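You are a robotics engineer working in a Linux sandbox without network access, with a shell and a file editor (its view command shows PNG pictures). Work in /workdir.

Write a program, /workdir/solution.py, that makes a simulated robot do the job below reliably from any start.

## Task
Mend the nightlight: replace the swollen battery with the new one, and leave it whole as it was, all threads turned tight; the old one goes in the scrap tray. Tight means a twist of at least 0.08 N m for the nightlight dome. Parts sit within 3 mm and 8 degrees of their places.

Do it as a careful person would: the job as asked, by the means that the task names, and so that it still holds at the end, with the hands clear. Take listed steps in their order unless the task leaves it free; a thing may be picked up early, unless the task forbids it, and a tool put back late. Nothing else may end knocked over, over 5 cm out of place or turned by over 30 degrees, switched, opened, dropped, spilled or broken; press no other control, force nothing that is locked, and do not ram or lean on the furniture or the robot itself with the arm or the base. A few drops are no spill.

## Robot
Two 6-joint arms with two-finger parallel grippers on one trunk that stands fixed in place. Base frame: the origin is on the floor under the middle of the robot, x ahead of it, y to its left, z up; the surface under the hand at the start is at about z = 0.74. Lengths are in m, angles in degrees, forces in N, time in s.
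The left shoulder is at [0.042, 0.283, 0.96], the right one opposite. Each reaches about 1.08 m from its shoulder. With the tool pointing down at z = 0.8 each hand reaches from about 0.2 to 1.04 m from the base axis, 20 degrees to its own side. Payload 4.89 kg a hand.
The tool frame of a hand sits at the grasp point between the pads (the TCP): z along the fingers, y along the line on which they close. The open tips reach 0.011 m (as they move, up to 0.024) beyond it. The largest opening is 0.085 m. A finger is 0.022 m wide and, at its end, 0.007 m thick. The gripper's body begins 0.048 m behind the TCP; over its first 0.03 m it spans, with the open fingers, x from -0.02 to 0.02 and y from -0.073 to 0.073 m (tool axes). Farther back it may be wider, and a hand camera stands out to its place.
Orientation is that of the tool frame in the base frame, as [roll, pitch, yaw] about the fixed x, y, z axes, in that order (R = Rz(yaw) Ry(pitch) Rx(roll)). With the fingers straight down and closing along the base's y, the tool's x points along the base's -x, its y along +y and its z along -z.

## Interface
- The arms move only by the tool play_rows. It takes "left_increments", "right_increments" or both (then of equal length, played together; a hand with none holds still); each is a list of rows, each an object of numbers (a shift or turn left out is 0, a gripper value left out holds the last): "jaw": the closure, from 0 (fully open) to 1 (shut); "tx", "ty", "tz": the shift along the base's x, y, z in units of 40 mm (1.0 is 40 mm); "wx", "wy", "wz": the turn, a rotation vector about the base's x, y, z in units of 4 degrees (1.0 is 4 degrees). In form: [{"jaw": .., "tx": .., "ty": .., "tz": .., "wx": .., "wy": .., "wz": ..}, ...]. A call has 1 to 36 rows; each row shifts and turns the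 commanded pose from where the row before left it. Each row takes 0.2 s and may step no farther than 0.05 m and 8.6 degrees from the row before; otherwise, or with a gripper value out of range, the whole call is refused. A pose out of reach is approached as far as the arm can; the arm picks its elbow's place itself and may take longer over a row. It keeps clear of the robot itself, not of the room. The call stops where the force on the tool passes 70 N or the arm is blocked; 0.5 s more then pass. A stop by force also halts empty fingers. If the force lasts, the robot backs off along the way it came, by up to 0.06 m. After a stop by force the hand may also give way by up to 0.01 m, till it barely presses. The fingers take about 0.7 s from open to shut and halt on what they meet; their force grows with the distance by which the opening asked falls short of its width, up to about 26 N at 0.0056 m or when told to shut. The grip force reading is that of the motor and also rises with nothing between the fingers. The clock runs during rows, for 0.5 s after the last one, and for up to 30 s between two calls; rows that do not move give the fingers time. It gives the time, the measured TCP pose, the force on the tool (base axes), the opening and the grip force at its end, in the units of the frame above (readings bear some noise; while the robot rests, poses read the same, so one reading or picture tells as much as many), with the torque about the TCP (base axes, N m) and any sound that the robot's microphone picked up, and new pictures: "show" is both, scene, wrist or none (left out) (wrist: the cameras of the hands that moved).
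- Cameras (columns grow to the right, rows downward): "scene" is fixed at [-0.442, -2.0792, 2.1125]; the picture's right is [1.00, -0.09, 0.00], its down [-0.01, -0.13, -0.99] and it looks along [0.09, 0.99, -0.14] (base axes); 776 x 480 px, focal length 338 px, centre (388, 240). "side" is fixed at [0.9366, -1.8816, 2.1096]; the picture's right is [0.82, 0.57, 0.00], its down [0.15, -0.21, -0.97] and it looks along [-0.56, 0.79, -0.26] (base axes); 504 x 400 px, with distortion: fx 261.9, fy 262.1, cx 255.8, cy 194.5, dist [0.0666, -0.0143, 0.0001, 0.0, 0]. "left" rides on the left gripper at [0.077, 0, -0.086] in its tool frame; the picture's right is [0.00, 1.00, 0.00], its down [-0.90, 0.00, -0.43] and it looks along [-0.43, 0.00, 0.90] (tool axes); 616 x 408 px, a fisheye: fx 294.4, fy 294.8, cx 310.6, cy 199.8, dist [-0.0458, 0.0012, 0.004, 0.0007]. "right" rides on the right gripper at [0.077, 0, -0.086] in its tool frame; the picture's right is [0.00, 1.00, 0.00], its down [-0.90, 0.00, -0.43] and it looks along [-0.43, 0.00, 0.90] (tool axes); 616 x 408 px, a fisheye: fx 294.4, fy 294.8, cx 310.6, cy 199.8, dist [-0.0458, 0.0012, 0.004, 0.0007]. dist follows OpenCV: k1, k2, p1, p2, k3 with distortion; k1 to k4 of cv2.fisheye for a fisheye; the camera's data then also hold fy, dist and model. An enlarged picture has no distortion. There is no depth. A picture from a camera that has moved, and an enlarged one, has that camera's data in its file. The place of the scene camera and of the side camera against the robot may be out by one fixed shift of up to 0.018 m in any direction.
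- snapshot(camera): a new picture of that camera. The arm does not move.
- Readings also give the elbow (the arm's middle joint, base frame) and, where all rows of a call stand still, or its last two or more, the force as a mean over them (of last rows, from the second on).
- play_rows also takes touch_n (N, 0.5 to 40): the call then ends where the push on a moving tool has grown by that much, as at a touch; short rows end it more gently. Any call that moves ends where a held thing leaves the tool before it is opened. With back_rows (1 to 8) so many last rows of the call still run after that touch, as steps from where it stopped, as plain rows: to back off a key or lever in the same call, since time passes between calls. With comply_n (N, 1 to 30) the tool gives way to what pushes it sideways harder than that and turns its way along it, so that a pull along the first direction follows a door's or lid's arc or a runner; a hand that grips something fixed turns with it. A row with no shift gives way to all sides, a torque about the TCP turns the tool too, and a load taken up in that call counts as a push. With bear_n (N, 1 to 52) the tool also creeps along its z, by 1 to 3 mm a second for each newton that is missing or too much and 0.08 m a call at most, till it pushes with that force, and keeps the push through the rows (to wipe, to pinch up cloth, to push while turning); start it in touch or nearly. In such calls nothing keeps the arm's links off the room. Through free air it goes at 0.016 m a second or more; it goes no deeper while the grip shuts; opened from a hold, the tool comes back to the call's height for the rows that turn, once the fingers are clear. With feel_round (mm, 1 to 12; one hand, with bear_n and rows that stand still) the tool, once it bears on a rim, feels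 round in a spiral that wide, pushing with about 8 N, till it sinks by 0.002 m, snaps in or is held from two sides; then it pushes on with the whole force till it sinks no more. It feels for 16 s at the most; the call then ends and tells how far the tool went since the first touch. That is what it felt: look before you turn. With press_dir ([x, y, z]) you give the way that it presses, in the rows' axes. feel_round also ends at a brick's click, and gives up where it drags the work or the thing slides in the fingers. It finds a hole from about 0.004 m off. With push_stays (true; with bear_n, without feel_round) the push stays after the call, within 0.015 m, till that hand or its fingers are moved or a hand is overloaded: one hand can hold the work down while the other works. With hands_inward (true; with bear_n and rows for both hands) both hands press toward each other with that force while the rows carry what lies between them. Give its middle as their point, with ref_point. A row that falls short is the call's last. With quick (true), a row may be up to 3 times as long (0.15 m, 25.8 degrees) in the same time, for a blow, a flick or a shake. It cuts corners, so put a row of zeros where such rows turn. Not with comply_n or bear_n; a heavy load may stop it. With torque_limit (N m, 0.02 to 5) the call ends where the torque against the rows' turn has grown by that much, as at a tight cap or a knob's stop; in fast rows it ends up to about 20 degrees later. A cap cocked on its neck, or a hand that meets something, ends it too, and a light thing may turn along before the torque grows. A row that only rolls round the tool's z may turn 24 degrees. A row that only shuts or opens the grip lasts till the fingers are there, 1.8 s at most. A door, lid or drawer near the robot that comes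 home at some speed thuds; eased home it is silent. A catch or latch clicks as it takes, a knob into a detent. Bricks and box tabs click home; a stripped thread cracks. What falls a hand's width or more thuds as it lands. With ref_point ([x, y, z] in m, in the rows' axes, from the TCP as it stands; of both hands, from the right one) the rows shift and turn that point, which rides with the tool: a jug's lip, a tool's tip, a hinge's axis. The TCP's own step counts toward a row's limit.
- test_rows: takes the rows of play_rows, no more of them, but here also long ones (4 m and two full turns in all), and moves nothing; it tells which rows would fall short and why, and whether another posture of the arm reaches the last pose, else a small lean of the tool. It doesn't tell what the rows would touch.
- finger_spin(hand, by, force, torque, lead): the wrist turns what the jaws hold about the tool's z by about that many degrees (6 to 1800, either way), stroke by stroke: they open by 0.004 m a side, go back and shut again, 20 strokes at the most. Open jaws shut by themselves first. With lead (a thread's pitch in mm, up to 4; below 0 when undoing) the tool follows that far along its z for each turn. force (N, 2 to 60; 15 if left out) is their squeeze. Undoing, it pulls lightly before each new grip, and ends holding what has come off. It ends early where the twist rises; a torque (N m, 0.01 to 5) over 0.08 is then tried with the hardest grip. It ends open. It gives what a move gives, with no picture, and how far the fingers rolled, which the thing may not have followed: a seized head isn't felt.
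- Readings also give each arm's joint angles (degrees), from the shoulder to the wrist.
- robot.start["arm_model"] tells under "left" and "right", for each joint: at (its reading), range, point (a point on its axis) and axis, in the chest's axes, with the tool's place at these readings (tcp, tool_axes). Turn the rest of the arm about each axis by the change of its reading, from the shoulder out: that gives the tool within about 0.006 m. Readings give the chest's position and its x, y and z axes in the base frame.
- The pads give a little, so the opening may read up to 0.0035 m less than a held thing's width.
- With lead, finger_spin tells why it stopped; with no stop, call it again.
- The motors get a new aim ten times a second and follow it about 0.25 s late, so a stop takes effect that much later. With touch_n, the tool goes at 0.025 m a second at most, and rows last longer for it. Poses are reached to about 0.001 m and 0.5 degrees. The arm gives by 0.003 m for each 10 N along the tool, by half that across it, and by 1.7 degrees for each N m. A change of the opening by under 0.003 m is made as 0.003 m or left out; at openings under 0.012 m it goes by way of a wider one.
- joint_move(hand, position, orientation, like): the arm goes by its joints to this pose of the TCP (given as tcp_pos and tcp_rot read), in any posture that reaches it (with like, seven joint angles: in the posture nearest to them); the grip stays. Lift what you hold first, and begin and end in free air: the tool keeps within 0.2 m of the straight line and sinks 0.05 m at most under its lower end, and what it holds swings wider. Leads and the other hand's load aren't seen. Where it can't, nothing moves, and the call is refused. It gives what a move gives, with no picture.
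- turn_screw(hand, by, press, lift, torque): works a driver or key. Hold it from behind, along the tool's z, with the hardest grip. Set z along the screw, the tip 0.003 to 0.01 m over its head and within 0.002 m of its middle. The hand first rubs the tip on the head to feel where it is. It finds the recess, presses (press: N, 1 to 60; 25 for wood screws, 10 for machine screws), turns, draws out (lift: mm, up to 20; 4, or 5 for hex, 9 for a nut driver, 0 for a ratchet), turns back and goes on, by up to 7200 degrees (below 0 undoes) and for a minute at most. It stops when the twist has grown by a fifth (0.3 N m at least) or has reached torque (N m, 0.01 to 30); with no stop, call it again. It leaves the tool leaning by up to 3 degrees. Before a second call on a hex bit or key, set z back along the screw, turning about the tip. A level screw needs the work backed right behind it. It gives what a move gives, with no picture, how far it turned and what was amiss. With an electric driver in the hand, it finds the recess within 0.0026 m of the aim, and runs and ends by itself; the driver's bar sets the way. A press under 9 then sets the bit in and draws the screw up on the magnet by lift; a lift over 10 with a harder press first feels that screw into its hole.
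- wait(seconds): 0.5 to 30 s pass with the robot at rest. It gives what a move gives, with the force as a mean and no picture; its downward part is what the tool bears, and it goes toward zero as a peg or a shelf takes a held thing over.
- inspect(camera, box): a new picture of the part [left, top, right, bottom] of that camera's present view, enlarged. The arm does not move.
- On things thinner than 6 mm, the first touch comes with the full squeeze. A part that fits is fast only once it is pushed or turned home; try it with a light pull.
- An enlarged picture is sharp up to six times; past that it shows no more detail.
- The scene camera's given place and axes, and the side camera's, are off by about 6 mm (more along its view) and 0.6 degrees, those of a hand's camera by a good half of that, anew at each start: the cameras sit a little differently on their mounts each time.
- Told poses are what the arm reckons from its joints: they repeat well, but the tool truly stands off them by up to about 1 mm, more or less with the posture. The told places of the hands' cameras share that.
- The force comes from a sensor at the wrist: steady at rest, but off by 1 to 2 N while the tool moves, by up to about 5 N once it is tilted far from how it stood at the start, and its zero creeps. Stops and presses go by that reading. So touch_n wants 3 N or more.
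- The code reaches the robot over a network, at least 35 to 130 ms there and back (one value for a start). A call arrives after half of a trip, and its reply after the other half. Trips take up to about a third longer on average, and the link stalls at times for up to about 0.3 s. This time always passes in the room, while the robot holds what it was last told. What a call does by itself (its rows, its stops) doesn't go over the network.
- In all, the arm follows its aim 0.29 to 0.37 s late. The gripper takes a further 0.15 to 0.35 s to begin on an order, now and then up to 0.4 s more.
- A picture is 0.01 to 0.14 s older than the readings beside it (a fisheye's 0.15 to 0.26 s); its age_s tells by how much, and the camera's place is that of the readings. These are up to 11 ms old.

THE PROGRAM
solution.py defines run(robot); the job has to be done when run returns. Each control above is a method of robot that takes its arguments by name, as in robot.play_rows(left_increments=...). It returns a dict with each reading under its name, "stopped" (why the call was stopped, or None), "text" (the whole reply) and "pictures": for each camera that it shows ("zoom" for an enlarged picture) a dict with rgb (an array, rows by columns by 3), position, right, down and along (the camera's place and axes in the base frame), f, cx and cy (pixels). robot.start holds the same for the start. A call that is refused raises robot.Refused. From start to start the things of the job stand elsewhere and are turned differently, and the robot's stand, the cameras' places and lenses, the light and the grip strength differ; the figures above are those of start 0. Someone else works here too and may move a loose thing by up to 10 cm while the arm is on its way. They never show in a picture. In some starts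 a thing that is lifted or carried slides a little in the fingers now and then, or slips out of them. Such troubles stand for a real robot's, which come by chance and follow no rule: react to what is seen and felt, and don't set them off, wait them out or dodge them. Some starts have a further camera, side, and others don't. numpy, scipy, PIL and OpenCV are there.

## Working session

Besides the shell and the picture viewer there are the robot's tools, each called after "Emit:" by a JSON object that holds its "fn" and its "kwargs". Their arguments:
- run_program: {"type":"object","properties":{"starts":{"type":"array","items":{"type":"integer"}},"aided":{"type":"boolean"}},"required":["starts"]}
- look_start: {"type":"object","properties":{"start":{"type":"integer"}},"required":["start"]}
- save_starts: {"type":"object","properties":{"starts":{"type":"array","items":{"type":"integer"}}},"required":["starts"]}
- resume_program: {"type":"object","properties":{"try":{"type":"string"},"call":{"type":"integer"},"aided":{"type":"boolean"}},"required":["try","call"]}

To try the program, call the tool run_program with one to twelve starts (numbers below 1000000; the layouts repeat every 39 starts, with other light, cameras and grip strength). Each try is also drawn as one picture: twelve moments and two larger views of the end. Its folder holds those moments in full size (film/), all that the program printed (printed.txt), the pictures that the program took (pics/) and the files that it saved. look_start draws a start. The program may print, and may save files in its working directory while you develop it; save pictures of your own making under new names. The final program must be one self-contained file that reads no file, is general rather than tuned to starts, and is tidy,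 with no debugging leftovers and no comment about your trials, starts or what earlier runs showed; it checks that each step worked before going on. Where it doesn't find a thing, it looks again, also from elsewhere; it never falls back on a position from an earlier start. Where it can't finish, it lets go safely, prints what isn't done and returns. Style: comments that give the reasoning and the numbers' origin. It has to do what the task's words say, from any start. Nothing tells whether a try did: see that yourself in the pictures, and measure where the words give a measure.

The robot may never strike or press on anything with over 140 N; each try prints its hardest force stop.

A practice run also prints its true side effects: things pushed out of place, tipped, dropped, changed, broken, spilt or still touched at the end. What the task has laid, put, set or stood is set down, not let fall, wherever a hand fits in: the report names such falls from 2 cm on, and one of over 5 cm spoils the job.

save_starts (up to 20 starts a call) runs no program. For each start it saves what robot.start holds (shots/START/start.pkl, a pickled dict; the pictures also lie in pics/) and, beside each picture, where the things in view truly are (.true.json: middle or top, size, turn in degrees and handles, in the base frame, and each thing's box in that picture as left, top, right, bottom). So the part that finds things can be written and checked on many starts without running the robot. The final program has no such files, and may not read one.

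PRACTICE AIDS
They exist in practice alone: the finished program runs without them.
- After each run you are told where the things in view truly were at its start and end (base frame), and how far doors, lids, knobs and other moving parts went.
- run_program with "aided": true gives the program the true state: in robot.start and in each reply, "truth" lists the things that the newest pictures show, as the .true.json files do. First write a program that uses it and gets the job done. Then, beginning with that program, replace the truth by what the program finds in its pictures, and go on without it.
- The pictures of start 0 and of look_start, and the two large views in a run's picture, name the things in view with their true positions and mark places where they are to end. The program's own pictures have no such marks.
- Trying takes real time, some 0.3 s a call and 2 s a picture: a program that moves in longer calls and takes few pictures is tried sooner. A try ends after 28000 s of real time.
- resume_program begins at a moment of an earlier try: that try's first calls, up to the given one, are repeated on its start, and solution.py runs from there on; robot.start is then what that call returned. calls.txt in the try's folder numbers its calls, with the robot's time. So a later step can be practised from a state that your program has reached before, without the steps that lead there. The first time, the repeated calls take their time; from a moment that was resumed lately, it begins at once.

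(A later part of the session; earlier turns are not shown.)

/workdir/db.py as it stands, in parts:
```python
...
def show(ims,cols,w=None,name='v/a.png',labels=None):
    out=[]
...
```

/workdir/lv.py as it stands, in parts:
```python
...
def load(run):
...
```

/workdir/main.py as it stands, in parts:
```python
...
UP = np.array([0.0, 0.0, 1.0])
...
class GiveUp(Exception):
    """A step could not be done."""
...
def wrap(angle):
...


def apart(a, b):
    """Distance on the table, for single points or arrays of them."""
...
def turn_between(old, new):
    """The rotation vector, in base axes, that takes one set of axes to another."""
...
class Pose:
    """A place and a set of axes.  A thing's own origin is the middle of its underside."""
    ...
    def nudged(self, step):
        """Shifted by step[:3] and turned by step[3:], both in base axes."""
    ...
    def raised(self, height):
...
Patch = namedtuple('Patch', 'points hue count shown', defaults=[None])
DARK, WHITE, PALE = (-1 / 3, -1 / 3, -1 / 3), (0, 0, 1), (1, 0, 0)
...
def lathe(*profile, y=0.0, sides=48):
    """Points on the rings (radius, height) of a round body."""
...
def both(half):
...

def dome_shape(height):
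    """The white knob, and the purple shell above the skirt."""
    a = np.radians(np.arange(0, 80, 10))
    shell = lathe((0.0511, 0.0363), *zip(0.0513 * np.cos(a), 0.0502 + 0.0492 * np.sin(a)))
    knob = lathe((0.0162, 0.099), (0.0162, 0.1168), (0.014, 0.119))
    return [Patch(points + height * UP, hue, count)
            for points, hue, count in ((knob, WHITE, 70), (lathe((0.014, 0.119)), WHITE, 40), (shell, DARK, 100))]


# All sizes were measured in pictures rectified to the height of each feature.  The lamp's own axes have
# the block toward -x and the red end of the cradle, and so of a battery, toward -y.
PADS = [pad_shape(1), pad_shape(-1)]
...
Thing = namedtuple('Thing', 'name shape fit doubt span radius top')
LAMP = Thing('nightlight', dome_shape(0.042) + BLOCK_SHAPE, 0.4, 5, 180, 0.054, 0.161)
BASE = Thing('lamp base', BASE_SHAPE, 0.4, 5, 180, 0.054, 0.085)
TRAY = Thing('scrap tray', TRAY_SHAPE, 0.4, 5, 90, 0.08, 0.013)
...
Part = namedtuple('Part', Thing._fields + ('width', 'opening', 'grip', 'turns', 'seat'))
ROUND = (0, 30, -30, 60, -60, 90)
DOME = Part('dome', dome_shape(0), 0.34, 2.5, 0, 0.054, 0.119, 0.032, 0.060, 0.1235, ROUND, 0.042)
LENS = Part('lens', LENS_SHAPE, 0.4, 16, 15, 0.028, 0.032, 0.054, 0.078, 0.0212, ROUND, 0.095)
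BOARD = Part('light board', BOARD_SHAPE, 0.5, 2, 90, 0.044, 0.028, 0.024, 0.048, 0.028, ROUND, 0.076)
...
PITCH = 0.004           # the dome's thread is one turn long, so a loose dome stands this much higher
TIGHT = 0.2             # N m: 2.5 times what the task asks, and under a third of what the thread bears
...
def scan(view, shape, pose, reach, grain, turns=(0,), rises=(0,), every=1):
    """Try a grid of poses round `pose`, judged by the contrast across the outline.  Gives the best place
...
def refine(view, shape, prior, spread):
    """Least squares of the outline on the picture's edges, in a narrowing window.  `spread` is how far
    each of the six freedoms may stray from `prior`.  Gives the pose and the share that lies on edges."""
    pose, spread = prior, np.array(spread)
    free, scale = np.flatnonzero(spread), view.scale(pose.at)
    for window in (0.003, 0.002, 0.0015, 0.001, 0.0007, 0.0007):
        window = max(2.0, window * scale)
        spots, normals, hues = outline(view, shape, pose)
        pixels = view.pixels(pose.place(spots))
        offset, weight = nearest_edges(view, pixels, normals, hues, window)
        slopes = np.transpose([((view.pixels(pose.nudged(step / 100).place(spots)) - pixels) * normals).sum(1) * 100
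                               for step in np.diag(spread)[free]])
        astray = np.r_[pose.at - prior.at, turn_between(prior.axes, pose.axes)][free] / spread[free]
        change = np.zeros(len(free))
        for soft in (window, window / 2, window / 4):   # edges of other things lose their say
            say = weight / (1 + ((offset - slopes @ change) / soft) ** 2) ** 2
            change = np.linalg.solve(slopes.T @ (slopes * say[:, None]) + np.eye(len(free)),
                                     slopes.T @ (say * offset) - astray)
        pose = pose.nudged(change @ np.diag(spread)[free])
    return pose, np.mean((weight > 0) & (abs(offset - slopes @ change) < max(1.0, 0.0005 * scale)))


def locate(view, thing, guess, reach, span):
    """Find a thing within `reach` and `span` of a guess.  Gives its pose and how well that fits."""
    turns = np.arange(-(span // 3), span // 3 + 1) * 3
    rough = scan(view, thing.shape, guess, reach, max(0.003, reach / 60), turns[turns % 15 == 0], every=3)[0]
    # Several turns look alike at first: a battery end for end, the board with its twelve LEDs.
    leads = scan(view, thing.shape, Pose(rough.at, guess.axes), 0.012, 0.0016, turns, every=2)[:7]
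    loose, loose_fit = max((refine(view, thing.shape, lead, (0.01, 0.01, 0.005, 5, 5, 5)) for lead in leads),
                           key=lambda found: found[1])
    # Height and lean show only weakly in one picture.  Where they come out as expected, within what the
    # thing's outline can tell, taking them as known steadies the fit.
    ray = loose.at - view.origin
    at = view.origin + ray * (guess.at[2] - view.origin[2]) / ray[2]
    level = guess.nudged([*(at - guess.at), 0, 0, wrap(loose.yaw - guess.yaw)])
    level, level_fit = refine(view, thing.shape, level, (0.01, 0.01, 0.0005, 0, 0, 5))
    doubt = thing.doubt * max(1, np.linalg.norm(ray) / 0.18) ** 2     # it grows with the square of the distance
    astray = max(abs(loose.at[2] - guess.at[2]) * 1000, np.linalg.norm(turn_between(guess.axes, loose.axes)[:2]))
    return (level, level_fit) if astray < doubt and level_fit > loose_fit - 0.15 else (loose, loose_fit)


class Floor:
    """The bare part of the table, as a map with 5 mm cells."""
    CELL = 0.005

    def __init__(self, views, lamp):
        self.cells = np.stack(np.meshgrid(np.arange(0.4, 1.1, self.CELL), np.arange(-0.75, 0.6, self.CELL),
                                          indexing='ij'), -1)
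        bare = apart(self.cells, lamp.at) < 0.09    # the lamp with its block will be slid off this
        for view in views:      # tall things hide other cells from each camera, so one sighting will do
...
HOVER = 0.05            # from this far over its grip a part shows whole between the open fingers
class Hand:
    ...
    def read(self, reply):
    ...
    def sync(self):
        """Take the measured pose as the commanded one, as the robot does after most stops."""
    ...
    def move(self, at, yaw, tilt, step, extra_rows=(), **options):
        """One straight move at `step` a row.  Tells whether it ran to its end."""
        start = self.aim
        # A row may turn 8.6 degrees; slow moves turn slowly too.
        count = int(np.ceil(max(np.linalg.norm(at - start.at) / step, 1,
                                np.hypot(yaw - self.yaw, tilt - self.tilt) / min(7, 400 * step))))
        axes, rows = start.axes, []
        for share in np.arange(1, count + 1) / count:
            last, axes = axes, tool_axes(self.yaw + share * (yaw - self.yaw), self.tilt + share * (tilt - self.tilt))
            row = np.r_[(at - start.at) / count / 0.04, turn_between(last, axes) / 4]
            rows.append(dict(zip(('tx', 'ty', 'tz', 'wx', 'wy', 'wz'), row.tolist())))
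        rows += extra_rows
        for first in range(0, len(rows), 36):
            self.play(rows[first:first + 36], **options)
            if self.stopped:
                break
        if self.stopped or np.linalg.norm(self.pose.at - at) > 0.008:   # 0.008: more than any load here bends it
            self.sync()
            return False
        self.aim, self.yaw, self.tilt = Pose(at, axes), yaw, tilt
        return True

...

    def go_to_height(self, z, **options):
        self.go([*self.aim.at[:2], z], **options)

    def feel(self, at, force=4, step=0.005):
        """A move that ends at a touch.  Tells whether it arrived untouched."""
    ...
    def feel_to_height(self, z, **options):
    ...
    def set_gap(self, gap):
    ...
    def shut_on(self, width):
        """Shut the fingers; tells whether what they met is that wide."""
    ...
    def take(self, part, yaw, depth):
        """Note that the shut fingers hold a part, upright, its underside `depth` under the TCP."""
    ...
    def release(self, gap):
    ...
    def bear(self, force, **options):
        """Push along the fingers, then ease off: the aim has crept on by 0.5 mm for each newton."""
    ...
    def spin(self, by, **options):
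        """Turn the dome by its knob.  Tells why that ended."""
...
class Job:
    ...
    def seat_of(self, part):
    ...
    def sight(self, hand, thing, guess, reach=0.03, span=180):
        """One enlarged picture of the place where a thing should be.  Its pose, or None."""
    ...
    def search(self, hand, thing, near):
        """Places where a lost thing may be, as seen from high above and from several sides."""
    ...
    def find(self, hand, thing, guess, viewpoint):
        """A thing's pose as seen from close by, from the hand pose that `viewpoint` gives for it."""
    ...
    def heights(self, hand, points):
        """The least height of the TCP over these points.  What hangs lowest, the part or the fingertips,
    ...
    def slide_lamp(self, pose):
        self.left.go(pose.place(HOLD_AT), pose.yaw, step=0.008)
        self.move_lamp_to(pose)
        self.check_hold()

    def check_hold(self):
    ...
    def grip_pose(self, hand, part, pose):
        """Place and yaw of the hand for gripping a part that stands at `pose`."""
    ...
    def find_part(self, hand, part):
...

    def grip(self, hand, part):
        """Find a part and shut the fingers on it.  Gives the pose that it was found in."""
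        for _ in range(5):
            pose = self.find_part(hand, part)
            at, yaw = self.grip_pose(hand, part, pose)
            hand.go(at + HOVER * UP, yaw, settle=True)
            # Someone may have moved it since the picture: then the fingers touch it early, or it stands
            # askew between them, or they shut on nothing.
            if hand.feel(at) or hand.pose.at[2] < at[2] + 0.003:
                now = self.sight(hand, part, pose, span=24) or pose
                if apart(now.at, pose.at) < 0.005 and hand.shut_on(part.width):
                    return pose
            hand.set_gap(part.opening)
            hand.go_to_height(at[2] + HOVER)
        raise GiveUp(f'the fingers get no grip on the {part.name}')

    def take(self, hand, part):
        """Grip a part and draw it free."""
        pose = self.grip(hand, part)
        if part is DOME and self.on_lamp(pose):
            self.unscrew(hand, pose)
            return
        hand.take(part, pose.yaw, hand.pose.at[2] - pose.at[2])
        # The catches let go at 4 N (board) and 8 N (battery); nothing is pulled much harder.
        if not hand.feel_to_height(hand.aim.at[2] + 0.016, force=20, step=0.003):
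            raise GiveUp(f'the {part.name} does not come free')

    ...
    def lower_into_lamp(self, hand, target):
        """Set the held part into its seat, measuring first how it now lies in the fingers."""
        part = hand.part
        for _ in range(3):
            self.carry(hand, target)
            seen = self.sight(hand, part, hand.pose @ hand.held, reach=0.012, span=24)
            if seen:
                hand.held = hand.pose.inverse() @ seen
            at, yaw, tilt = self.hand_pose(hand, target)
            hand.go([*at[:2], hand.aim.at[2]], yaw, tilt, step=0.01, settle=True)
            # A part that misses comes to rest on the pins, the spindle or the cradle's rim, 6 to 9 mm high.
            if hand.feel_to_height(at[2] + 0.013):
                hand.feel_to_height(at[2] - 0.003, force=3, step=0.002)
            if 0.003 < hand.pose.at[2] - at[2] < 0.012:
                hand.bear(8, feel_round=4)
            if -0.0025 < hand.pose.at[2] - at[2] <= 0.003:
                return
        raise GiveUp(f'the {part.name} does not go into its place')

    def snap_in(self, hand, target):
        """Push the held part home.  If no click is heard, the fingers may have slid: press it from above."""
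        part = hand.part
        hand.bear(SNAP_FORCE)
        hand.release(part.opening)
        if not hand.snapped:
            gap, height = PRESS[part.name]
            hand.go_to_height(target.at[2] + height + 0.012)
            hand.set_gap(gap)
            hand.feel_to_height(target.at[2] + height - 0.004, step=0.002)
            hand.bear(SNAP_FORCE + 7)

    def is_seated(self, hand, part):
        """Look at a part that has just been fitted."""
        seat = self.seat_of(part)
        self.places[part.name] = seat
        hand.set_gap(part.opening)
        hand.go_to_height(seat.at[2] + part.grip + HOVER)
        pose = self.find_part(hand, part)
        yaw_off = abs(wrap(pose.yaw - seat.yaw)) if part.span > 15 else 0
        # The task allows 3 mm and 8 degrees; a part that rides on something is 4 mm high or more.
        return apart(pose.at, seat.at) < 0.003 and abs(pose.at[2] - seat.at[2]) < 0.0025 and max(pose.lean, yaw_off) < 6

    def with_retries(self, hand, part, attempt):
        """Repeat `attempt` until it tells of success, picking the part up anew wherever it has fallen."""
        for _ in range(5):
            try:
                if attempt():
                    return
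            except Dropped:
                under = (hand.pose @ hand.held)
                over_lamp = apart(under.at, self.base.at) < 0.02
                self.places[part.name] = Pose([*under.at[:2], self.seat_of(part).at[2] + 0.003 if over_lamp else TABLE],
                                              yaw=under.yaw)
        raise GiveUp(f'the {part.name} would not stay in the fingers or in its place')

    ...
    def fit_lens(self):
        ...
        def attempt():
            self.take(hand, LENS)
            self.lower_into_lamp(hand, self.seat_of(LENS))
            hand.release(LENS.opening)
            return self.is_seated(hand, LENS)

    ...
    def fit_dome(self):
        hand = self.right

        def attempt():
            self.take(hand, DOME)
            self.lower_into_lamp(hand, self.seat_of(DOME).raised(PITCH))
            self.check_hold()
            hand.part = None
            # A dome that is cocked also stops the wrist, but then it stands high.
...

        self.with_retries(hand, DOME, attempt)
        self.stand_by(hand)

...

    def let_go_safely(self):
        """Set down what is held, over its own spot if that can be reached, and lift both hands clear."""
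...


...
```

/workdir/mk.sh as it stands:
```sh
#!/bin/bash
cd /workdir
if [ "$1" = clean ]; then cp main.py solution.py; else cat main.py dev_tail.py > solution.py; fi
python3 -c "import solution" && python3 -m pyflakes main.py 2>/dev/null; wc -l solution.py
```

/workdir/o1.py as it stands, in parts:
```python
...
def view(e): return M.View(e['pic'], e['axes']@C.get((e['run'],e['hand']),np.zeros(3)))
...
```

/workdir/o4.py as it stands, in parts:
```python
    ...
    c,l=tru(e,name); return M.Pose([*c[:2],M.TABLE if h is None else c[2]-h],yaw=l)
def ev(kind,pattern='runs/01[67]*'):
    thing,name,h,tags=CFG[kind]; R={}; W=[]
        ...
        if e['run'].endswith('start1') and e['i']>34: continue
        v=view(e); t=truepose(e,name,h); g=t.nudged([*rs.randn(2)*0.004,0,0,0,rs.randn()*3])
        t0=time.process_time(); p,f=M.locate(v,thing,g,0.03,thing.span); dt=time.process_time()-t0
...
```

View /workdir/v/a.png

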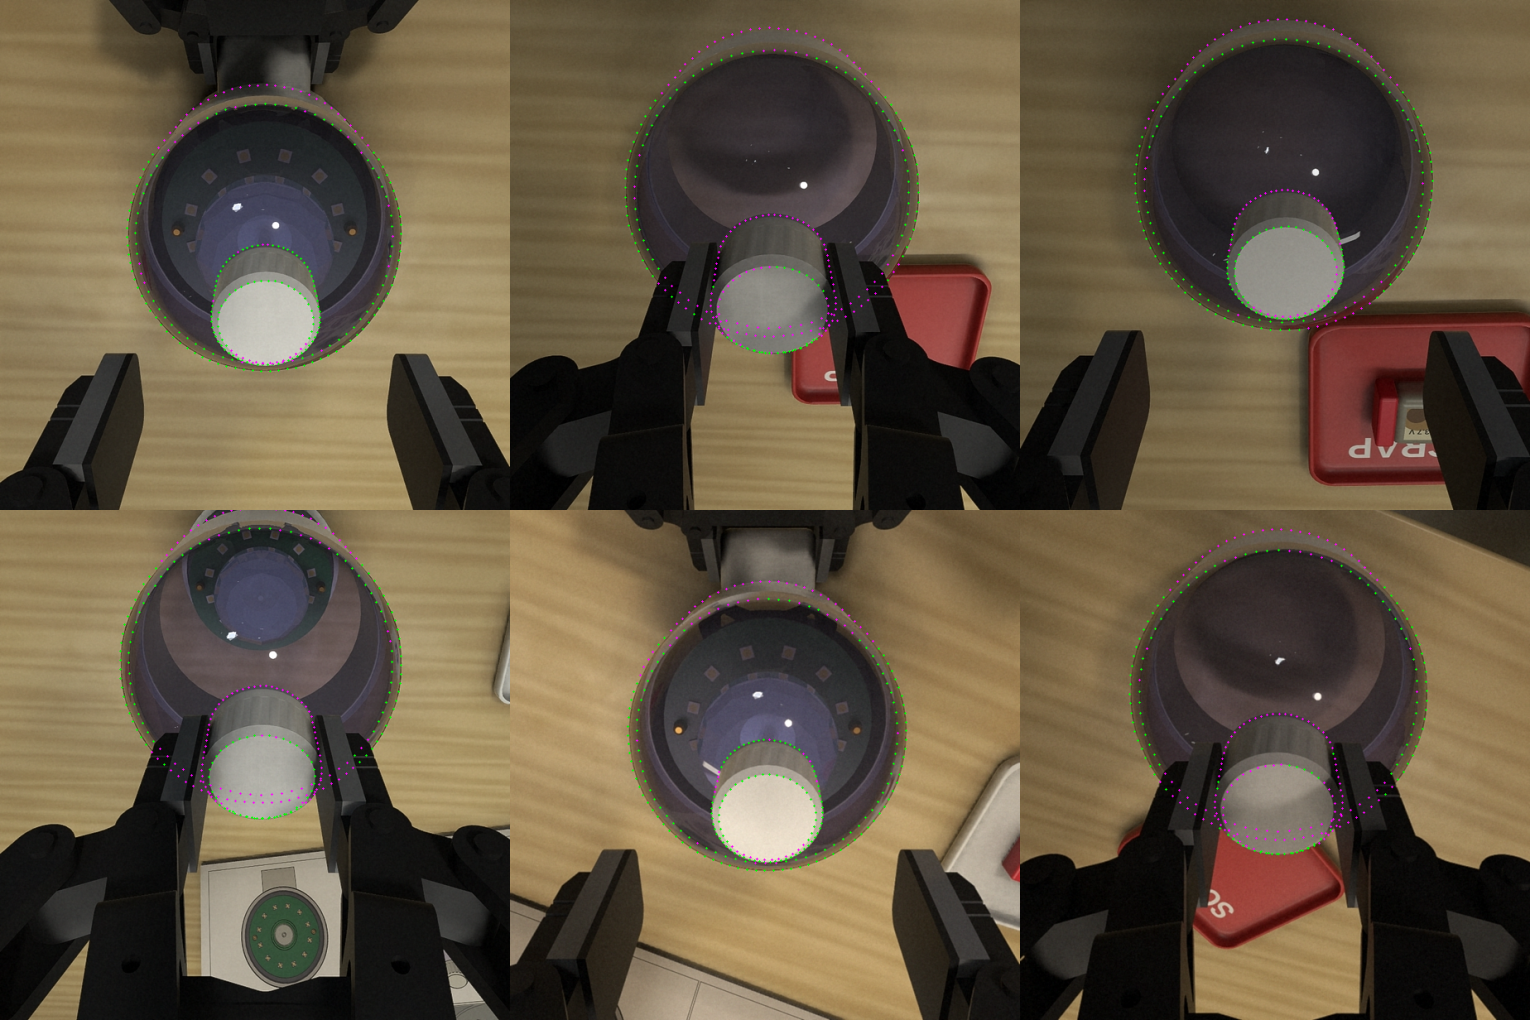

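```bash
cd /workdir && python3 - <<'EOF'
s=open('main.py').read()
def swap(a,b,new):
    global s
    i=s.index(a); j=s.index(b,i); s=s[:i]+new+s[j:]
swap("def dome_shape(height):","# All sizes were",'''def dome_shape(height):
    """The white knob and its top, and both walls of the purple shell.  The skirt is too clear to show."""
    a = np.radians(np.arange(0, 80, 10))
    knob = lathe((0.0162, 0.0973), (0.0162, 0.1168), (0.014, 0.119))
    inner = lathe((0.0513, 0.0363), *zip(0.0513 * np.cos(a), 0.0503 + 0.049 * np.sin(a)))
    outer = lathe((0.0548, 0), *zip(0.0548 * np.cos(a), 0.0492 + 0.053 * np.sin(a)))
    return [Patch(knob + height * UP, (0, 1, 0), 70), Patch(lathe((0.014, 0.119 + height)), WHITE, 40),
            Patch(inner + height * UP, DARK, 80), Patch(outer + height * UP, DARK, 100, lambda x, y, z: z > height + 0.02)]


''')
swap("def locate(view","    doubt = thing.doubt",'''def locate(view, thing, guess, reach, span):
    """Find a thing within `reach` and `span` of a guess.  Gives its pose and how well that fits."""
    turns = np.arange(-(span // 3), span // 3 + 1) * 3
    rough = scan(view, thing.shape, guess, reach, max(0.003, reach / 60), turns[turns % 15 == 0], every=3)[0]
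    # Several turns look alike at first (a battery end for end, the board's twelve LEDs), and so do heights.
    leads = scan(view, thing.shape, Pose(rough.at, guess.axes), 0.012, 0.0016, turns, every=2)[:7]
    leads += [scan(view, thing.shape, leads[0].raised(rise), 0.007, 0.001)[0] for rise in (-0.004, 0, 0.004)]
    loose, loose_fit = max((refine(view, thing.shape, lead, (0.01, 0.01, 0.005, 5, 5, 5)) for lead in leads),
                           key=lambda found: found[1])
    # Height and lean show only weakly in one picture.  Where they come out as expected, within what the
    # thing's outline can tell, taking them as known steadies the fit.
    level = guess.nudged([*(loose.at - guess.at)[:2], 0, 0, 0, wrap(loose.yaw - guess.yaw)])
    level = scan(view, thing.shape, level, 0.007, 0.001)[0]
    level, level_fit = refine(view, thing.shape, level, (0.01, 0.01, 0.0005, 0, 0, 5))
    ray = loose.at - view.origin
''')
s=s.replace("for window in (0.003, 0.002, 0.0015, 0.001, 0.0007, 0.0007):","for window in (0.002, 0.002, 0.0015, 0.001, 0.0007, 0.0007):")
open('main.py','w').write(s)
s=open('o4.py').read()
s=s.replace("g=t.nudged([*rs.randn(2)*0.004,0,0,0,rs.randn()*3])","g=t.nudged([*rs.randn(2)*0.004,DZ*rs.choice([-1,1]),*(TILT*rs.choice([-1,1],2)),rs.randn()*3])").replace("def ev(kind","import os\nDZ=float(os.environ.get('DZ',0))/1000; TILT=float(os.environ.get('TILT',0))\ndef ev(kind")
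open('o4.py','w').write(s)
EOF
(python3 o4.py dome lens lamp base > v/1.txt &  DZ=4 python3 o4.py dome lens board new > v/2.txt; wait); cat v/1.txt; echo DZ4; cat v/2.txt
cat > rl.py <<'EOF'
import sys,numpy as np,main as M,lv
for run in sys.argv[1].split(','):
  for k,e in enumerate(lv.load(run)):
    if e['thing'].name in sys.argv[2:]:
        p,f=M.locate(e['view'],e['thing'],e['guess'],e['reach'],e['span'])
        print(run,k,e['thing'].name,f"was {e['fit']:.2f} {np.round(e['pose'].at*1000,1)} now {f:.2f} {np.round(p.at*1000,1)} lean {p.lean:.1f} yaw {p.yaw:.0f}")
EOF
python3 rl.py 018 dome nightlight
```

```text
dome  knob         n 24 mean [ 0.3  0.1 -0.7  0.   0. ] sd [0.7 0.6 0.4 0.  0. ] max [2.3 1.1 1.3 0.  0. ] fit 0.77 min 0.69 t 0.1
dome  dome_held    n 42 mean [ 0.2  0.2 -0.1  0.   0. ] sd [0.5 0.6 0.4 0.  0. ] max [1.2 1.1 0.8 0.  0. ] fit 0.49 min 0.34 t 0.1
dome  dome_parked  n 21 mean [0.1 0.3 0.1 0.  0. ] sd [0.5 0.5 0.3 0.  0. ] max [1.  1.1 0.7 0.  0. ] fit 0.76 min 0.69 t 0.1
lens  lens_on      n 21 mean [ 0.1  0.1 -0.1  0.   0. ] sd [0.5 0.7 0.3 0.  0. ] max [1.3 1.4 0.7 0.  0. ] fit 0.58 min 0.51 t 0.1
lens  lens_held    n 42 mean [0.3 0.1 0.1 0.  0. ] sd [0.5 0.5 0.4 0.  0. ] max [2.  1.  1.4 0.  0. ] fit 0.63 min 0.47 t 0.1
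lens  lens_parked  n 21 mean [ 0.1 -0.1  0.   0.   0. ] sd [0.5 0.5 0.3 0.  0. ] max [1.5 1.  0.8 0.  0. ] fit 0.55 min 0.48 t 0.1
lamp  lamp         n 28 mean [1.  0.1 0.  0.3 0. ] sd [0.8 0.5 0.5 0.6 0. ] max [2.2 1.4 1.4 1.6 0. ] fit 0.60 min 0.52 t 0.5
base  old_on       n 11 mean [-0.1  0.2  0.2 -0.   0. ] sd [0.5 0.6 0.4 0.2 0. ] max [1.1 1.  1.2 0.5 0. ] fit 0.71 min 0.69 t 0.4
base  cradle       n 11 mean [ 0.4 -0.4 -0.1  0.1  0. ] sd [0.5 0.6 0.2 0.2 0. ] max [1.1 1.4 0.5 0.4 0. ] fit 0.65 min 0.61 t 0.4
base  new_on       n 22 mean [ 0.3 -0.   0.1  0.1  0. ] sd [0.6 0.4 0.4 0.4 0. ] max [1.4 1.  1.1 1.  0. ] fit 0.75 min 0.67 t 0.4
base  base         n 11 mean [ 0.6 -0.3 -0.   0.1  0. ] sd [0.7 0.9 0.3 0.5 0. ] max [2.  1.5 0.7 0.9 0. ] fit 0.55 min 0.51 t 0.4
DZ4
dome  knob         n 24 mean [ 0.4  0.1 -0.9  0.   0.1] sd [0.8 0.6 0.8 0.  0.2] max [2.  1.4 2.1 0.  0.5] fit 0.74 min 0.65 t 0.1
dome  dome_held    n 42 mean [ 0.2  0.4 -0.1  0.   0.4] sd [0.7 0.7 0.6 0.  0.2] max [2.3 1.5 3.  0.  0.8] fit 0.52 min 0.30 t 0.1
dome  dome_parked  n 21 mean [0.1 0.2 0.  0.  0.1] sd [0.6 0.6 0.7 0.  0.1] max [1.3 1.1 1.4 0.  0.4] fit 0.72 min 0.62 t 0.1
lens  lens_on      n 21 mean [ 0.3  0.1 -0.4  0.   1.4] sd [0.7 0.7 1.  0.  3.7] max [ 1.8  1.5  2.3  0.  12.8] fit 0.59 min 0.48 t 0.1
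lens  lens_held    n 42 mean [ 0.5  0.  -0.1  0.   0.8] sd [0.7 0.5 1.  0.  1.2] max [2.6 1.  5.  0.  5.5] fit 0.61 min 0.43 t 0.1
lens  lens_parked  n 21 mean [ 0.8  0.1 -1.4  0.   2.8] sd [1.8 0.7 3.  0.  4.7] max [ 3.9  1.8  8.1  0.  15.1] fit 0.51 min 0.38 t 0.1
board board_on     n 21 mean [-0.   0.1  0.2  0.   0.5] sd [0.5 0.5 0.4 0.2 0.2] max [1.2 1.2 1.1 0.5 0.9] fit 0.88 min 0.84 t 0.4
board board_held   n 42 mean [ 0.1  0.1  0.  -0.   0.5] sd [0.4 0.5 0.5 0.2 0.2] max [0.9 1.4 1.1 0.4 1. ] fit 0.84 min 0.81 t 0.4
board board_parked n 23 mean [-0.   0.2  0.  -0.   0.5] sd [0.4 0.7 0.3 0.2 0.2] max [0.8 1.3 0.7 0.4 0.9] fit 0.99 min 0.75 t 0.4
new   new_parked   n 11 mean [-0.1 -0.2  0.1  0.1  0.4] sd [0.6 0.3 0.2 0.3 0.1] max [1.1 0.9 0.5 0.9 0.6] fit 0.89 min 0.88 t 0.3
new   new_held     n 22 mean [ 0.4  0.  -0.4  0.1  0.4] sd [0.6 0.4 0.4 0.2 0.2] max [1.3 0.9 1.1 0.7 1. ] fit 0.84 min 0.81 t 0.3
new   new_on       n 22 mean [-0.1  0.1  0.3  0.   0.4] sd [0.6 0.6 0.5 0.4 0.2] max [1.5 1.5 1.3 0.9 0.9] fit 0.83 min 0.77 t 0.3
018 0 nightlight was 0.71 [822.3 -41.1 740.1] now 0.70 [822.4 -41.2 740. ] lean 0.0 yaw -18
018 3 nightlight was 0.62 [825.2 -42.2 740.7] now 0.54 [825.3 -42.2 740.7] lean 0.0 yaw -18
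018 4 dome was 0.64 [704.1  39.6 782.2] now 0.74 [704.3  39.7 781.7] lean 0.0 yaw -6
018 5 dome was 0.57 [704.1  39.5 782.1] now 0.59 [704.3  39.5 781.8] lean 0.0 yaw -6
018 31 dome was 0.67 [ 650.3 -425.3  740.1] now 0.70 [ 650.6 -425.4  739.7] lean 0.0 yaw -7
018 32 dome was 0.57 [ 650.2 -425.6  740. ] now 0.61 [ 650.4 -425.6  739.7] lean 0.0 yaw -13
018 33 dome was 0.51 [704.5  41.5 881. ] now 0.54 [704.9  41.5 880.6] lean 0.1 yaw -8
018 34 dome was 0.40 [705.4  41.3 786.1] now 0.74 [703.2  41.5 781.6] lean 0.0 yaw -5
018 35 dome was 0.39 [705.6  41.5 785.9] now 0.42 [705.8  41.2 785.5] lean 1.8 yaw -11
018 36 dome was 0.60 [703.7  41.6 782.4] now 0.61 [703.8  41.6 782.1] lean 0.1 yaw -10
018 37 dome was 0.29 [701.   40.4 880.9] now 0.56 [704.   42.1 876.7] lean 0.3 yaw -10
018 38 dome was 0.29 [702.   39.1 880.8] now 0.54 [705.4  40.5 877. ] lean 0.7 yaw -10
018 39 dome was 0.31 [702.3  41.5 881.2] now 0.54 [708.3  41.1 877.6] lean 1.8 yaw -10
```

```bash
cd /workdir && python3 - <<'EOF'
s=open('main.py').read()
def swap(a,b,new):
    global s
    i=s.index(a); j=s.index(b,i); s=s[:i]+new+s[j:]
swap("def locate(view","class Floor",'''def locate(view, thing, guess, reach, span):
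    """Find a thing within `reach` and `span` of a guess.  Gives its pose and how well that fits."""
    def settle(lead, rise=0.005, lean=5):
        lead = scan(view, thing.shape, lead, 0.006, 0.001, every=2)[0]
        return refine(view, thing.shape, lead, (0.01, 0.01, rise, lean, lean, 5 * bool(span)))

    turns = np.arange(-(span // 3), span // 3 + 1) * 3
    rough = scan(view, thing.shape, guess, reach, max(0.003, reach / 60), turns[turns % 15 == 0], every=3)[0]
    # Several turns look alike at first: a battery end for end, the board with its twelve LEDs.
    leads = scan(view, thing.shape, Pose(rough.at, guess.axes), 0.012, 0.0016, turns, every=2)[:7]
    loose, loose_fit = max(map(settle, leads), key=lambda found: found[1])
    # A wrong height or lean can catch an outline on the wrong edges, so the fit is jolted in those.
    for jolt in np.diag([0, 0, 0.004, 3, 3, 0])[2:5]:
        for sign in both(1):
            pose, fit = settle(loose.nudged(sign * jolt))
            if fit > loose_fit + 0.03:
                loose, loose_fit = pose, fit
    # Height and lean show only weakly in one picture.  Where they come out as expected, within what the
    # thing's outline can tell, taking them as known steadies the fit.
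    level, level_fit = settle(guess.nudged([*(loose.at - guess.at)[:2], 0, 0, 0, wrap(loose.yaw - guess.yaw)]), 0.0005, 0)
    doubt = thing.doubt * max(1, np.linalg.norm(loose.at - view.origin) / 0.2) ** 2    # grows with the distance
    astray = max(abs(loose.at[2] - guess.at[2]) * 1000, np.linalg.norm(turn_between(guess.axes, loose.axes)[:2]))
    return (level, level_fit) if astray < doubt and level_fit > loose_fit - 0.15 else (loose, loose_fit)


''')
swap("        if self.stopped or np.linalg.norm(self.pose.at - at) > 0.008","    def go_to_height(",'''        if "row's line" in self.stopped:    # at a touch the aim stays on its line, as far on as the tool got
            way = at - start.at
            self.aim = Pose(start.at + way * ((self.pose.at - start.at) @ way) / (way @ way), axes)
            return False
        if self.stopped or np.linalg.norm(self.pose.at - at) > 0.008:   # 0.008: more than any load here bends it
            self.sync()
            return False
        self.aim, self.yaw, self.tilt = Pose(at, axes), yaw, tilt
        return True

    def go(self, at=None, yaw=None, tilt=None, step=0.03, settle=False):
        """A move through free air.  To settle is to come to rest, for a picture or a fine step."""
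        at = self.aim.at if at is None else np.array(at, float)
        yaw, tilt = self.yaw if yaw is None else yaw, self.tilt if tilt is None else tilt
        for _ in range(3):
            if self.move(at, yaw, tilt, step, [{}] * 2 * settle):
                if not settle:
                    return
                # The joints stick up to 1 mm short, by chance.  So small an error is mostly that, and
                # only 0.3 of it is put down to the tracked aim; a larger one is moved out at once.
                error = np.r_[self.pose.at - at, turn_between(self.aim.axes, self.pose.axes)]
                close = np.linalg.norm(error[:3]) < 0.002 and np.linalg.norm(error[3:]) < 1
                self.aim = self.aim.nudged(error * (0.3 if close else 1))
                if close:
                    return
            elif 'force' in self.stopped:
                raise GiveUp(f'the {self.name} hand met something')
        if np.linalg.norm(self.pose.at - at) > 0.003:
            raise GiveUp(f'the {self.name} hand cannot reach {np.round(at, 2)}')

''')
swap("            # A part that misses comes to rest","    def snap_in(",'''            # A part that misses rests on the pins, the spindle, the neck or the cradle's rim, 6 mm high or more.
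            if hand.feel_to_height(at[2] + 0.013):
                hand.feel_to_height(at[2] - 0.005, force=3, step=0.002)
            if 0.003 < hand.pose.at[2] - at[2] < 0.015:
                hand.bear(8, feel_round=4)
            if -0.004 < hand.pose.at[2] - at[2] < 0.005:
                return
        raise GiveUp(f'the {part.name} does not go into its place')

''')
swap("    def is_seated(","    def with_retries(",'''    def is_seated(self, hand, part, above=0.0):
        """Let go of a part that has just been fitted, and look at it."""
        seat = self.seat_of(part).raised(above)
        self.places[part.name] = seat
        hand.release(part.opening)
        hand.go_to_height(seat.at[2] + part.grip + HOVER)
        pose = self.find_part(hand, part)
        yaw_off = abs(wrap(pose.yaw - seat.yaw)) if part.span > 15 else 0
        # The task allows 3 mm and 8 degrees; a part that rides on something is 4 mm high or more.
        return apart(pose.at, seat.at) < 0.003 and pose.at[2] < seat.at[2] + 0.0025 and max(pose.lean, yaw_off) < 6

''')
s=s.replace('''            hand.release(LENS.opening)
            return self.is_seated(hand, LENS)''','''            return self.is_seated(hand, LENS)''')
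swap("            self.check_hold()\n            hand.part = None","        self.with_retries(hand, DOME",'''            if not self.is_seated(hand, DOME, above=PITCH):
                return False
            self.check_hold()
            self.reach_round(hand, DOME, self.places[DOME.name])    # anew, so that the wrist turns about its axis
            # A dome that is cocked also stops the wrist, but then it stands high.
            tight = 'rose to the torque' in hand.spin(720, torque=TIGHT)
            return self.is_seated(hand, DOME) and tight

''')
swap("    def grip(self, hand, part):","    def take(self, hand",'''    def reach_round(self, hand, part, pose):
        """Lower the open fingers to either side of a part.  Tells whether they got there."""
        at, yaw = self.grip_pose(hand, part, pose)
        hand.go(at + HOVER * UP, yaw, settle=True)
        return hand.feel(at) or hand.pose.at[2] < at[2] + 0.003

    def grip(self, hand, part):
        """Find a part and shut the fingers on it.  Gives the pose that it was found in."""
        for _ in range(5):
            pose = self.find_part(hand, part)
            # Someone may have moved it since the picture: then the fingers touch it early, or it stands
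            # askew between them, or they shut on nothing.
            if self.reach_round(hand, part, pose):
                now = self.sight(hand, part, pose, span=24) or pose
                if apart(now.at, pose.at) < 0.005 and hand.shut_on(part.width):
                    return pose
            hand.set_gap(part.opening)
            hand.go_to_height(pose.at[2] + part.grip + HOVER)
        raise GiveUp(f'the fingers get no grip on the {part.name}')

''')
s=s.replace("DOME = Part('dome', dome_shape(0), 0.34, 2.5,","DOME = Part('dome', dome_shape(0), 0.33, 2.5,")
s=s.replace("0.054, 0.119,","0.055, 0.119,").replace("0.054, 0.161)","0.055, 0.161)").replace("0.054, 0.085)","0.055, 0.085)")
open('main.py','w').write(s)
EOF
(TILT=2.5 python3 o4.py dome lens board > v/1.txt &  python3 o4.py dome lens old base lamp > v/2.txt; wait); echo TILT; cat v/1.txt; echo plain; cat v/2.txt; python3 rl.py 018 dome | tail -6
```

```text
TILT
dome  knob         n 24 mean [ 0.6 -0.  -0.8  0.   0.4] sd [1.5 1.  0.4 0.  0.7] max [6.6 3.2 1.6 0.  3.5] fit 0.77 min 0.46 t 0.1
dome  dome_held    n 42 mean [-0.   0.1 -0.1  0.   1.7] sd [1.3 1.8 0.4 0.  1.6] max [3.9 4.8 1.1 0.  7.2] fit 0.45 min 0.29 t 0.1
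dome  dome_parked  n 21 mean [ 0.4  0.2 -0.2  0.   0.9] sd [1.1 2.1 1.3 0.  1.2] max [3.4 7.1 5.6 0.  3.5] fit 0.71 min 0.37 t 0.1
lens  lens_on      n 21 mean [ 0.1  0.1 -0.3  0.   3.4] sd [0.8 0.7 0.5 0.  0.7] max [1.8 1.6 1.7 0.  4.6] fit 0.59 min 0.49 t 0.1
lens  lens_held    n 42 mean [ 0.2 -0.   0.2  0.   3.5] sd [0.7 0.6 0.4 0.  0. ] max [1.7 1.4 1.5 0.  3.5] fit 0.61 min 0.44 t 0.1
lens  lens_parked  n 21 mean [ 0.1 -0.2 -0.1  0.   3.5] sd [0.7 0.6 0.3 0.  0. ] max [2.2 1.4 0.9 0.  3.5] fit 0.52 min 0.44 t 0.1
board board_on     n 21 mean [-0.   0.1  0.2  0.   0.5] sd [0.5 0.5 0.4 0.2 0.2] max [1.2 1.2 1.1 0.5 0.9] fit 0.88 min 0.84 t 0.4
board board_held   n 42 mean [ 0.1  0.1  0.  -0.   0.5] sd [0.4 0.5 0.5 0.2 0.2] max [0.9 1.4 1.1 0.4 1. ] fit 0.84 min 0.81 t 0.4
board board_parked n 23 mean [-0.   0.2  0.  -0.   0.5] sd [0.4 0.7 0.3 0.2 0.2] max [0.8 1.3 0.7 0.4 0.9] fit 0.99 min 0.72 t 0.4
plain
dome  knob         n 24 mean [ 0.3  0.1 -0.7  0.   0. ] sd [0.7 0.6 0.4 0.  0. ] max [2.3 1.1 1.4 0.  0. ] fit 0.76 min 0.68 t 0.1
dome  dome_held    n 42 mean [ 0.3  0.2 -0.1  0.   0. ] sd [0.5 0.6 0.4 0.  0. ] max [1.2 1.1 0.8 0.  0. ] fit 0.49 min 0.33 t 0.1
dome  dome_parked  n 21 mean [0.1 0.3 0.1 0.  0. ] sd [0.5 0.5 0.3 0.  0. ] max [1.  1.1 0.8 0.  0. ] fit 0.76 min 0.70 t 0.1
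lens  lens_on      n 21 mean [ 0.1  0.1 -0.1  0.   0. ] sd [0.5 0.7 0.3 0.  0. ] max [1.3 1.4 0.7 0.  0. ] fit 0.58 min 0.51 t 0.1
lens  lens_held    n 42 mean [0.3 0.1 0.1 0.  0. ] sd [0.5 0.5 0.4 0.  0. ] max [2.  1.  1.4 0.  0. ] fit 0.63 min 0.49 t 0.1
lens  lens_parked  n 21 mean [ 0.4 -0.2 -0.2  0.   0.8] sd [1.5 0.5 1.1 0.  3.5] max [ 6.9  1.   4.7  0.  16.3] fit 0.55 min 0.48 t 0.1
old   old_on       n 11 mean [ 0.3  0.4 -0.2 -0.1  0. ] sd [0.6 0.7 0.3 0.2 0. ] max [1.3 1.7 0.8 0.4 0. ] fit 0.77 min 0.77 t 0.3
old   old_held     n 22 mean [ 0.2  0.  -0.3  0.   0. ] sd [0.5 0.6 0.5 0.2 0. ] max [1.4 1.3 1.1 0.5 0. ] fit 0.82 min 0.64 t 0.3
old   old_parked   n 11 mean [ 0.4  0.  -0.5 -0.1  0. ] sd [0.5 0.6 0.3 0.1 0. ] max [1.4 1.1 1.1 0.3 0. ] fit 0.96 min 0.94 t 0.3
base  old_on       n 11 mean [-0.1  0.2  0.2 -0.   0. ] sd [0.5 0.6 0.4 0.2 0. ] max [1.1 1.  1.2 0.5 0. ] fit 0.71 min 0.69 t 0.5
base  cradle       n 11 mean [ 0.4 -0.4 -0.1  0.1  0. ] sd [0.5 0.6 0.2 0.2 0. ] max [1.1 1.4 0.5 0.4 0. ] fit 0.65 min 0.61 t 0.5
base  new_on       n 22 mean [ 0.3 -0.   0.1  0.1  0. ] sd [0.6 0.4 0.4 0.4 0. ] max [1.4 1.  1.1 1.  0. ] fit 0.75 min 0.67 t 0.5
base  base         n 11 mean [ 0.6 -0.3 -0.   0.1  0. ] sd [0.7 0.9 0.3 0.5 0. ] max [2.  1.5 0.7 0.9 0. ] fit 0.55 min 0.51 t 0.5
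lamp  lamp         n 28 mean [1.  0.1 0.  0.3 0. ] sd [0.8 0.5 0.5 0.6 0. ] max [2.2 1.4 1.4 1.6 0. ] fit 0.60 min 0.52 t 0.6
018 34 dome was 0.40 [705.4  41.3 786.1] now 0.74 [703.2  41.5 781.7] lean 0.0 yaw -10
018 35 dome was 0.39 [705.6  41.5 785.9] now 0.75 [703.2  41.9 781.2] lean 0.4 yaw -11
018 36 dome was 0.60 [703.7  41.6 782.4] now 0.58 [703.8  41.6 782.1] lean 0.1 yaw -10
018 37 dome was 0.29 [701.   40.4 880.9] now 0.56 [704.   42.1 876.7] lean 0.3 yaw -10
018 38 dome was 0.29 [702.   39.1 880.8] now 0.55 [705.5  40.4 877. ] lean 0.7 yaw -10
018 39 dome was 0.31 [702.3  41.5 881.2] now 0.46 [707.7  40.1 877.3] lean 1.6 yaw -11
```

```bash
cd /workdir && python3 - <<'EOF'
s=open('main.py').read()
s=s.replace('''    turns = np.arange(-(span // 3), span // 3 + 1) * 3
    rough''','''    guess, turns = Pose(guess.at, yaw=guess.yaw), np.arange(-(span // 3), span // 3 + 1) * 3
    rough''')
s=s.replace('''settle(guess.nudged([*(loose.at - guess.at)[:2], 0, 0, 0, wrap(loose.yaw - guess.yaw)]), 0.0005, 0)''','''settle(Pose([*loose.at[:2], guess.at[2]], yaw=loose.yaw), 0.0005, 0)''')
s=s.replace('''np.linalg.norm(turn_between(guess.axes, loose.axes)[:2]))
    return (level''','''loose.lean)
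    return (level''')
s=s.replace("LENS_SHAPE, 0.4, 16,","LENS_SHAPE, 0.4, 30,").replace("dome_shape(0), 0.33,","dome_shape(0), 0.32,")
open('main.py','w').write(s)
EOF
./mk.sh
```

```text
1095 solution.py
```

Emit:
{"fn": "run_program", "kwargs": {"starts": [1,8,18,27], "aided": true}}

```text
start 1: the program ran to its end; ended at 472 s after 248 calls; force stops 0; side effects: none; picture: runs/019_start1/film.png
truly, at the start (base frame, m): nightlight base middle [0.801, 0.105, 0.782], turned -127.0 degrees; prism lens middle [0.809, 0.099, 0.851], turned -127.0 degrees; new battery middle [0.822, 0.272, 0.753], turned -85.0 degrees; light board middle [0.809, 0.099, 0.83], turned -127.0 degrees; nightlight dome middle [0.809, 0.099, 0.842], turned -127.0 degrees; lamp scrap top [0.8, -0.322, 0.744], turned -114.0 degrees; spares tray middle [0.822, 0.272, 0.746], turned -85.0 degrees
truly, at the end (base frame, m): nightlight base middle [0.8, 0.105, 0.782], turned -127.0 degrees; prism lens middle [0.809, 0.099, 0.851], turned -127.0 degrees; new battery middle [0.809, 0.099, 0.802], turned -127.0 degrees; light board middle [0.809, 0.099, 0.83], turned -127.0 degrees; nightlight dome middle [0.809, 0.099, 0.842], turned -126.0 degrees; swollen battery middle [0.799, -0.322, 0.753], turned -100.0 degrees; lamp scrap top [0.8, -0.322, 0.744], turned -114.0 degrees; scrap tray middle [0.8, -0.322, 0.746], turned -114.0 degrees; spares tray middle [0.822, 0.272, 0.746], turned -85.0 degrees
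The nightlight is mended.
calls 248 t 472.2

start 8: the program ran to its end; ended at 495 s after 252 calls; force stops 0; side effects: none; picture: runs/019_start8/film.png
truly, at the start (base frame, m): nightlight base middle [0.702, -0.05, 0.782], turned -72.0 degrees; prism lens middle [0.712, -0.047, 0.851], turned -72.0 degrees; new battery middle [0.73, 0.297, 0.753], turned -121.0 degrees; light board middle [0.712, -0.047, 0.83], turned -72.0 degrees; nightlight dome middle [0.712, -0.047, 0.842], turned -72.0 degrees; lamp scrap top [0.817, -0.325, 0.744], turned -107.0 degrees; scrap tray middle [0.817, -0.325, 0.746], turned -107.0 degrees; spares tray middle [0.73, 0.297, 0.746], turned -121.0 degrees
truly, at the end (base frame, m): nightlight base middle [0.702, -0.047, 0.782], turned -73.0 degrees; prism lens middle [0.713, -0.044, 0.851], turned -73.0 degrees; new battery middle [0.713, -0.044, 0.802], turned -73.0 degrees; light board middle [0.713, -0.044, 0.83], turned -73.0 degrees; nightlight dome middle [0.713, -0.044, 0.842], turned -70.0 degrees; swollen battery middle [0.817, -0.326, 0.753], turned -100.0 degrees; lamp scrap top [0.817, -0.325, 0.744], turned -107.0 degrees; spares tray middle [0.73, 0.297, 0.746], turned -121.0 degrees; scrap tray middle [0.817, -0.325, 0.746], turned -107.0 degrees
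The nightlight is mended.
calls 252 t 495.2

start 18: the program ran to its end; ended at 466 s after 240 calls; force stops 0; side effects: none; picture: runs/019_start18/film.png
truly, at the start (base frame, m): nightlight base middle [0.774, 0.082, 0.782], turned -150.0 degrees; prism lens middle [0.78, 0.073, 0.851], turned -150.0 degrees; new battery middle [0.769, 0.261, 0.753], turned -67.0 degrees; light board middle [0.78, 0.073, 0.83], turned -150.0 degrees; nightlight dome middle [0.78, 0.073, 0.842], turned -150.0 degrees; lamp scrap top [0.814, -0.321, 0.744], turned -78.0 degrees; spares tray middle [0.769, 0.261, 0.746], turned -67.0 degrees; scrap tray middle [0.814, -0.321, 0.746], turned -78.0 degrees
truly, at the end (base frame, m): nightlight base middle [0.774, 0.082, 0.782], turned -149.0 degrees; prism lens middle [0.78, 0.073, 0.851], turned -150.0 degrees; new battery middle [0.779, 0.073, 0.802], turned -149.0 degrees; light board middle [0.779, 0.073, 0.83], turned -149.0 degrees; nightlight dome middle [0.779, 0.073, 0.842], turned 30.0 degrees; swollen battery middle [0.814, -0.32, 0.753], turned -100.0 degrees; lamp scrap top [0.814, -0.321, 0.744], turned -78.0 degrees; scrap tray middle [0.814, -0.321, 0.746], turned -78.0 degrees; spares tray middle [0.769, 0.261, 0.746], turned -67.0 degrees
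The nightlight is mended.
calls 240 t 465.7

start 27: the program ran to its end; ended at 491 s after 241 calls; force stops 0; side effects: none; picture: runs/019_start27/film.png
truly, at the start (base frame, m): nightlight base middle [0.702, 0.198, 0.782], turned -106.0 degrees; prism lens middle [0.713, 0.195, 0.851], turned -106.0 degrees; new battery middle [0.798, 0.399, 0.753], turned -115.0 degrees; light board middle [0.713, 0.195, 0.83], turned -106.0 degrees; nightlight dome middle [0.713, 0.195, 0.842], turned -106.0 degrees; lamp scrap top [0.798, -0.222, 0.744], turned -64.0 degrees; spares tray middle [0.798, 0.399, 0.746], turned -115.0 degrees; scrap tray middle [0.798, -0.222, 0.746], turned -64.0 degrees
truly, at the end (base frame, m): nightlight base middle [0.702, 0.197, 0.782], turned -106.0 degrees; prism lens middle [0.713, 0.194, 0.851], turned -135.0 degrees; new battery middle [0.713, 0.194, 0.802], turned -106.0 degrees; light board middle [0.713, 0.194, 0.83], turned -106.0 degrees; nightlight dome middle [0.713, 0.194, 0.842], turned -113.0 degrees; swollen battery middle [0.798, -0.222, 0.753], turned -100.0 degrees; lamp scrap top [0.798, -0.222, 0.744], turned -64.0 degrees; spares tray middle [0.798, 0.399, 0.746], turned -115.0 degrees; scrap tray middle [0.798, -0.222, 0.746], turned -64.0 degrees
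The nightlight is mended.
calls 241 t 490.6
```

```bash
cd /workdir && cat > sm.py <<'EOF'
import sys,glob,re
# prints only what is unusual in the runs' logs
for d in sorted(glob.glob(f'runs/{sys.argv[1]}*')):
    try: L=open(d+'/log.txt').read().split('\n')
    except FileNotFoundError: print(d,'no log'); continue
    out=[]; n=0; prev=''
    for l in L:
        odd=False
        if 'SEE' in l:
            m=re.search(r'lean ([\d.]+) d (\[.*\])?',l); dd=eval(m.group(2)) if m.group(2) else [0,0,0]
            odd='LOW' in l or (m.group(2) and (float(m.group(1))>0 or max(map(abs,dd))>6 or abs(dd[2])>2))
        elif 'MOUNT' not in l and l:
            F=eval(re.search(r'F(\[.*?\])',l).group(1))
            odd=('search' in l or 'feel_round' in l or 'let_go_safely' in l or 'out of reach' in l or 'thud' in l or 'crack' in l
                 or ('stopped' in l and 'come off its thread' not in l and 'rose to the torque' not in l)
                 or ('TOUCH' in l and "'touch_n': 3" not in l) or (max(map(abs,F))>7 and 'bear' not in l) or 'snap_in.feel' in l)
        if odd: out.append(l.replace('find_part.find.travel','fft').replace('.0,',',').replace('.0]',']')[:int(sys.argv[2]) if len(sys.argv)>2 else 190])
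    T='\n'.join(L)
    print('==',d,'calls',L[-2].split()[0],'snaps',T.count('snap')-T.count('snap_in'),'grips',len(re.findall(r'grip.shut_on',T)),'spins',T.count(".spin "))
    for l in out[:int(sys.argv[3]) if len(sys.argv)>3 else 14]: print('  ',l)
EOF
python3 sm.py 019
```

```text
== runs/019_start1 calls 248 snaps 2 grips 9 spins 2
   208 t367 r fit_dome.lower_into_lamp.carry.go  [655.4, -424.5, 905.5] g0.0 F[0, -0, 1] stopped in row 2 (right hand): the held thing left the tool; the commanded pose is now the measured one
== runs/019_start18 calls 240 snaps 2 grips 8 spins 2
      SEE #18 new battery fit 0.83 at [706.3, 42, 829.7] yaw -9.5 lean 5.6 d [-0.6, 0.1, -9.5]
   129 t257 l fit_new_battery.lower_into_lamp.bear {'bear_n': 8, 'feel_round': 4} [701.1, 47.8, 830.7] g33.9 F[-2, -4, 9] the left tool went since the first touch: [-0.0081, 0.0039, -0.0001]
      SEE #19 lamp base fit 0.71 at [699.9, 45, 740] yaw -11.4 lean 0.0 d [-7.6, 3.8, 0]
== runs/019_start27 calls 241 snaps 2 grips 8 spins 2
   129 t262 l fit_new_battery.lower_into_lamp.bear {'bear_n': 8, 'feel_round': 4} [712, 40.6, 821.5] g34.0 F[-1, 2, -0] the left tool went since the first touch: [0.0038, -0.0002, -0.001] heard
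   170 t339 r fit_board.lower_into_lamp.bear {'bear_n': 8, 'feel_round': 4} [708.6, 37.8, 846] g24.0 F[-1, -1, 9] the right tool went since the first touch: [-0.0007, -0.0019, -0.0002]
== runs/019_start8 calls 252 snaps 2 grips 9 spins 2
   117 t240 l fit_new_battery.take.feel {'touch_n': 20} [731.4, 296.9, 786.8] g0.0 F[-0, -0, -0] stopped in row 6 (left hand): the held thing left the tool; the commanded pose is now the measur
      SEE #17 new battery fit 0.89 at [731.7, 295.7, 744] yaw -29.3 lean 0.7 d [0.3, -1.2, 4]
      SEE #20 new battery fit 0.84 at [709.9, 39.7, 830.6] yaw -9.6 lean 1.7 d [0.6, -0.3, -8.9]
   138 t284 l fit_new_battery.lower_into_lamp.bear {'bear_n': 8, 'feel_round': 4} [705, 40.2, 830.5] g34.1 F[6, -5, 8] the left tool went since the first touch: [-0.0042, -0.0006, 0.0001]
      SEE #31 lens fit 0.67 at [710.1, 40.2, 853.4] yaw -4.8 lean 0.0 d [-1.2, -0.5, -4.8]
   207 t384 r fit_lens.lower_into_lamp.bear {'bear_n': 8, 'feel_round': 4} [710.5, 37.6, 862.3] g53.5 F[0, 1, 0] the right tool went since the first touch: [-0.0015, -0.0031, 0.0004] stopped in
```

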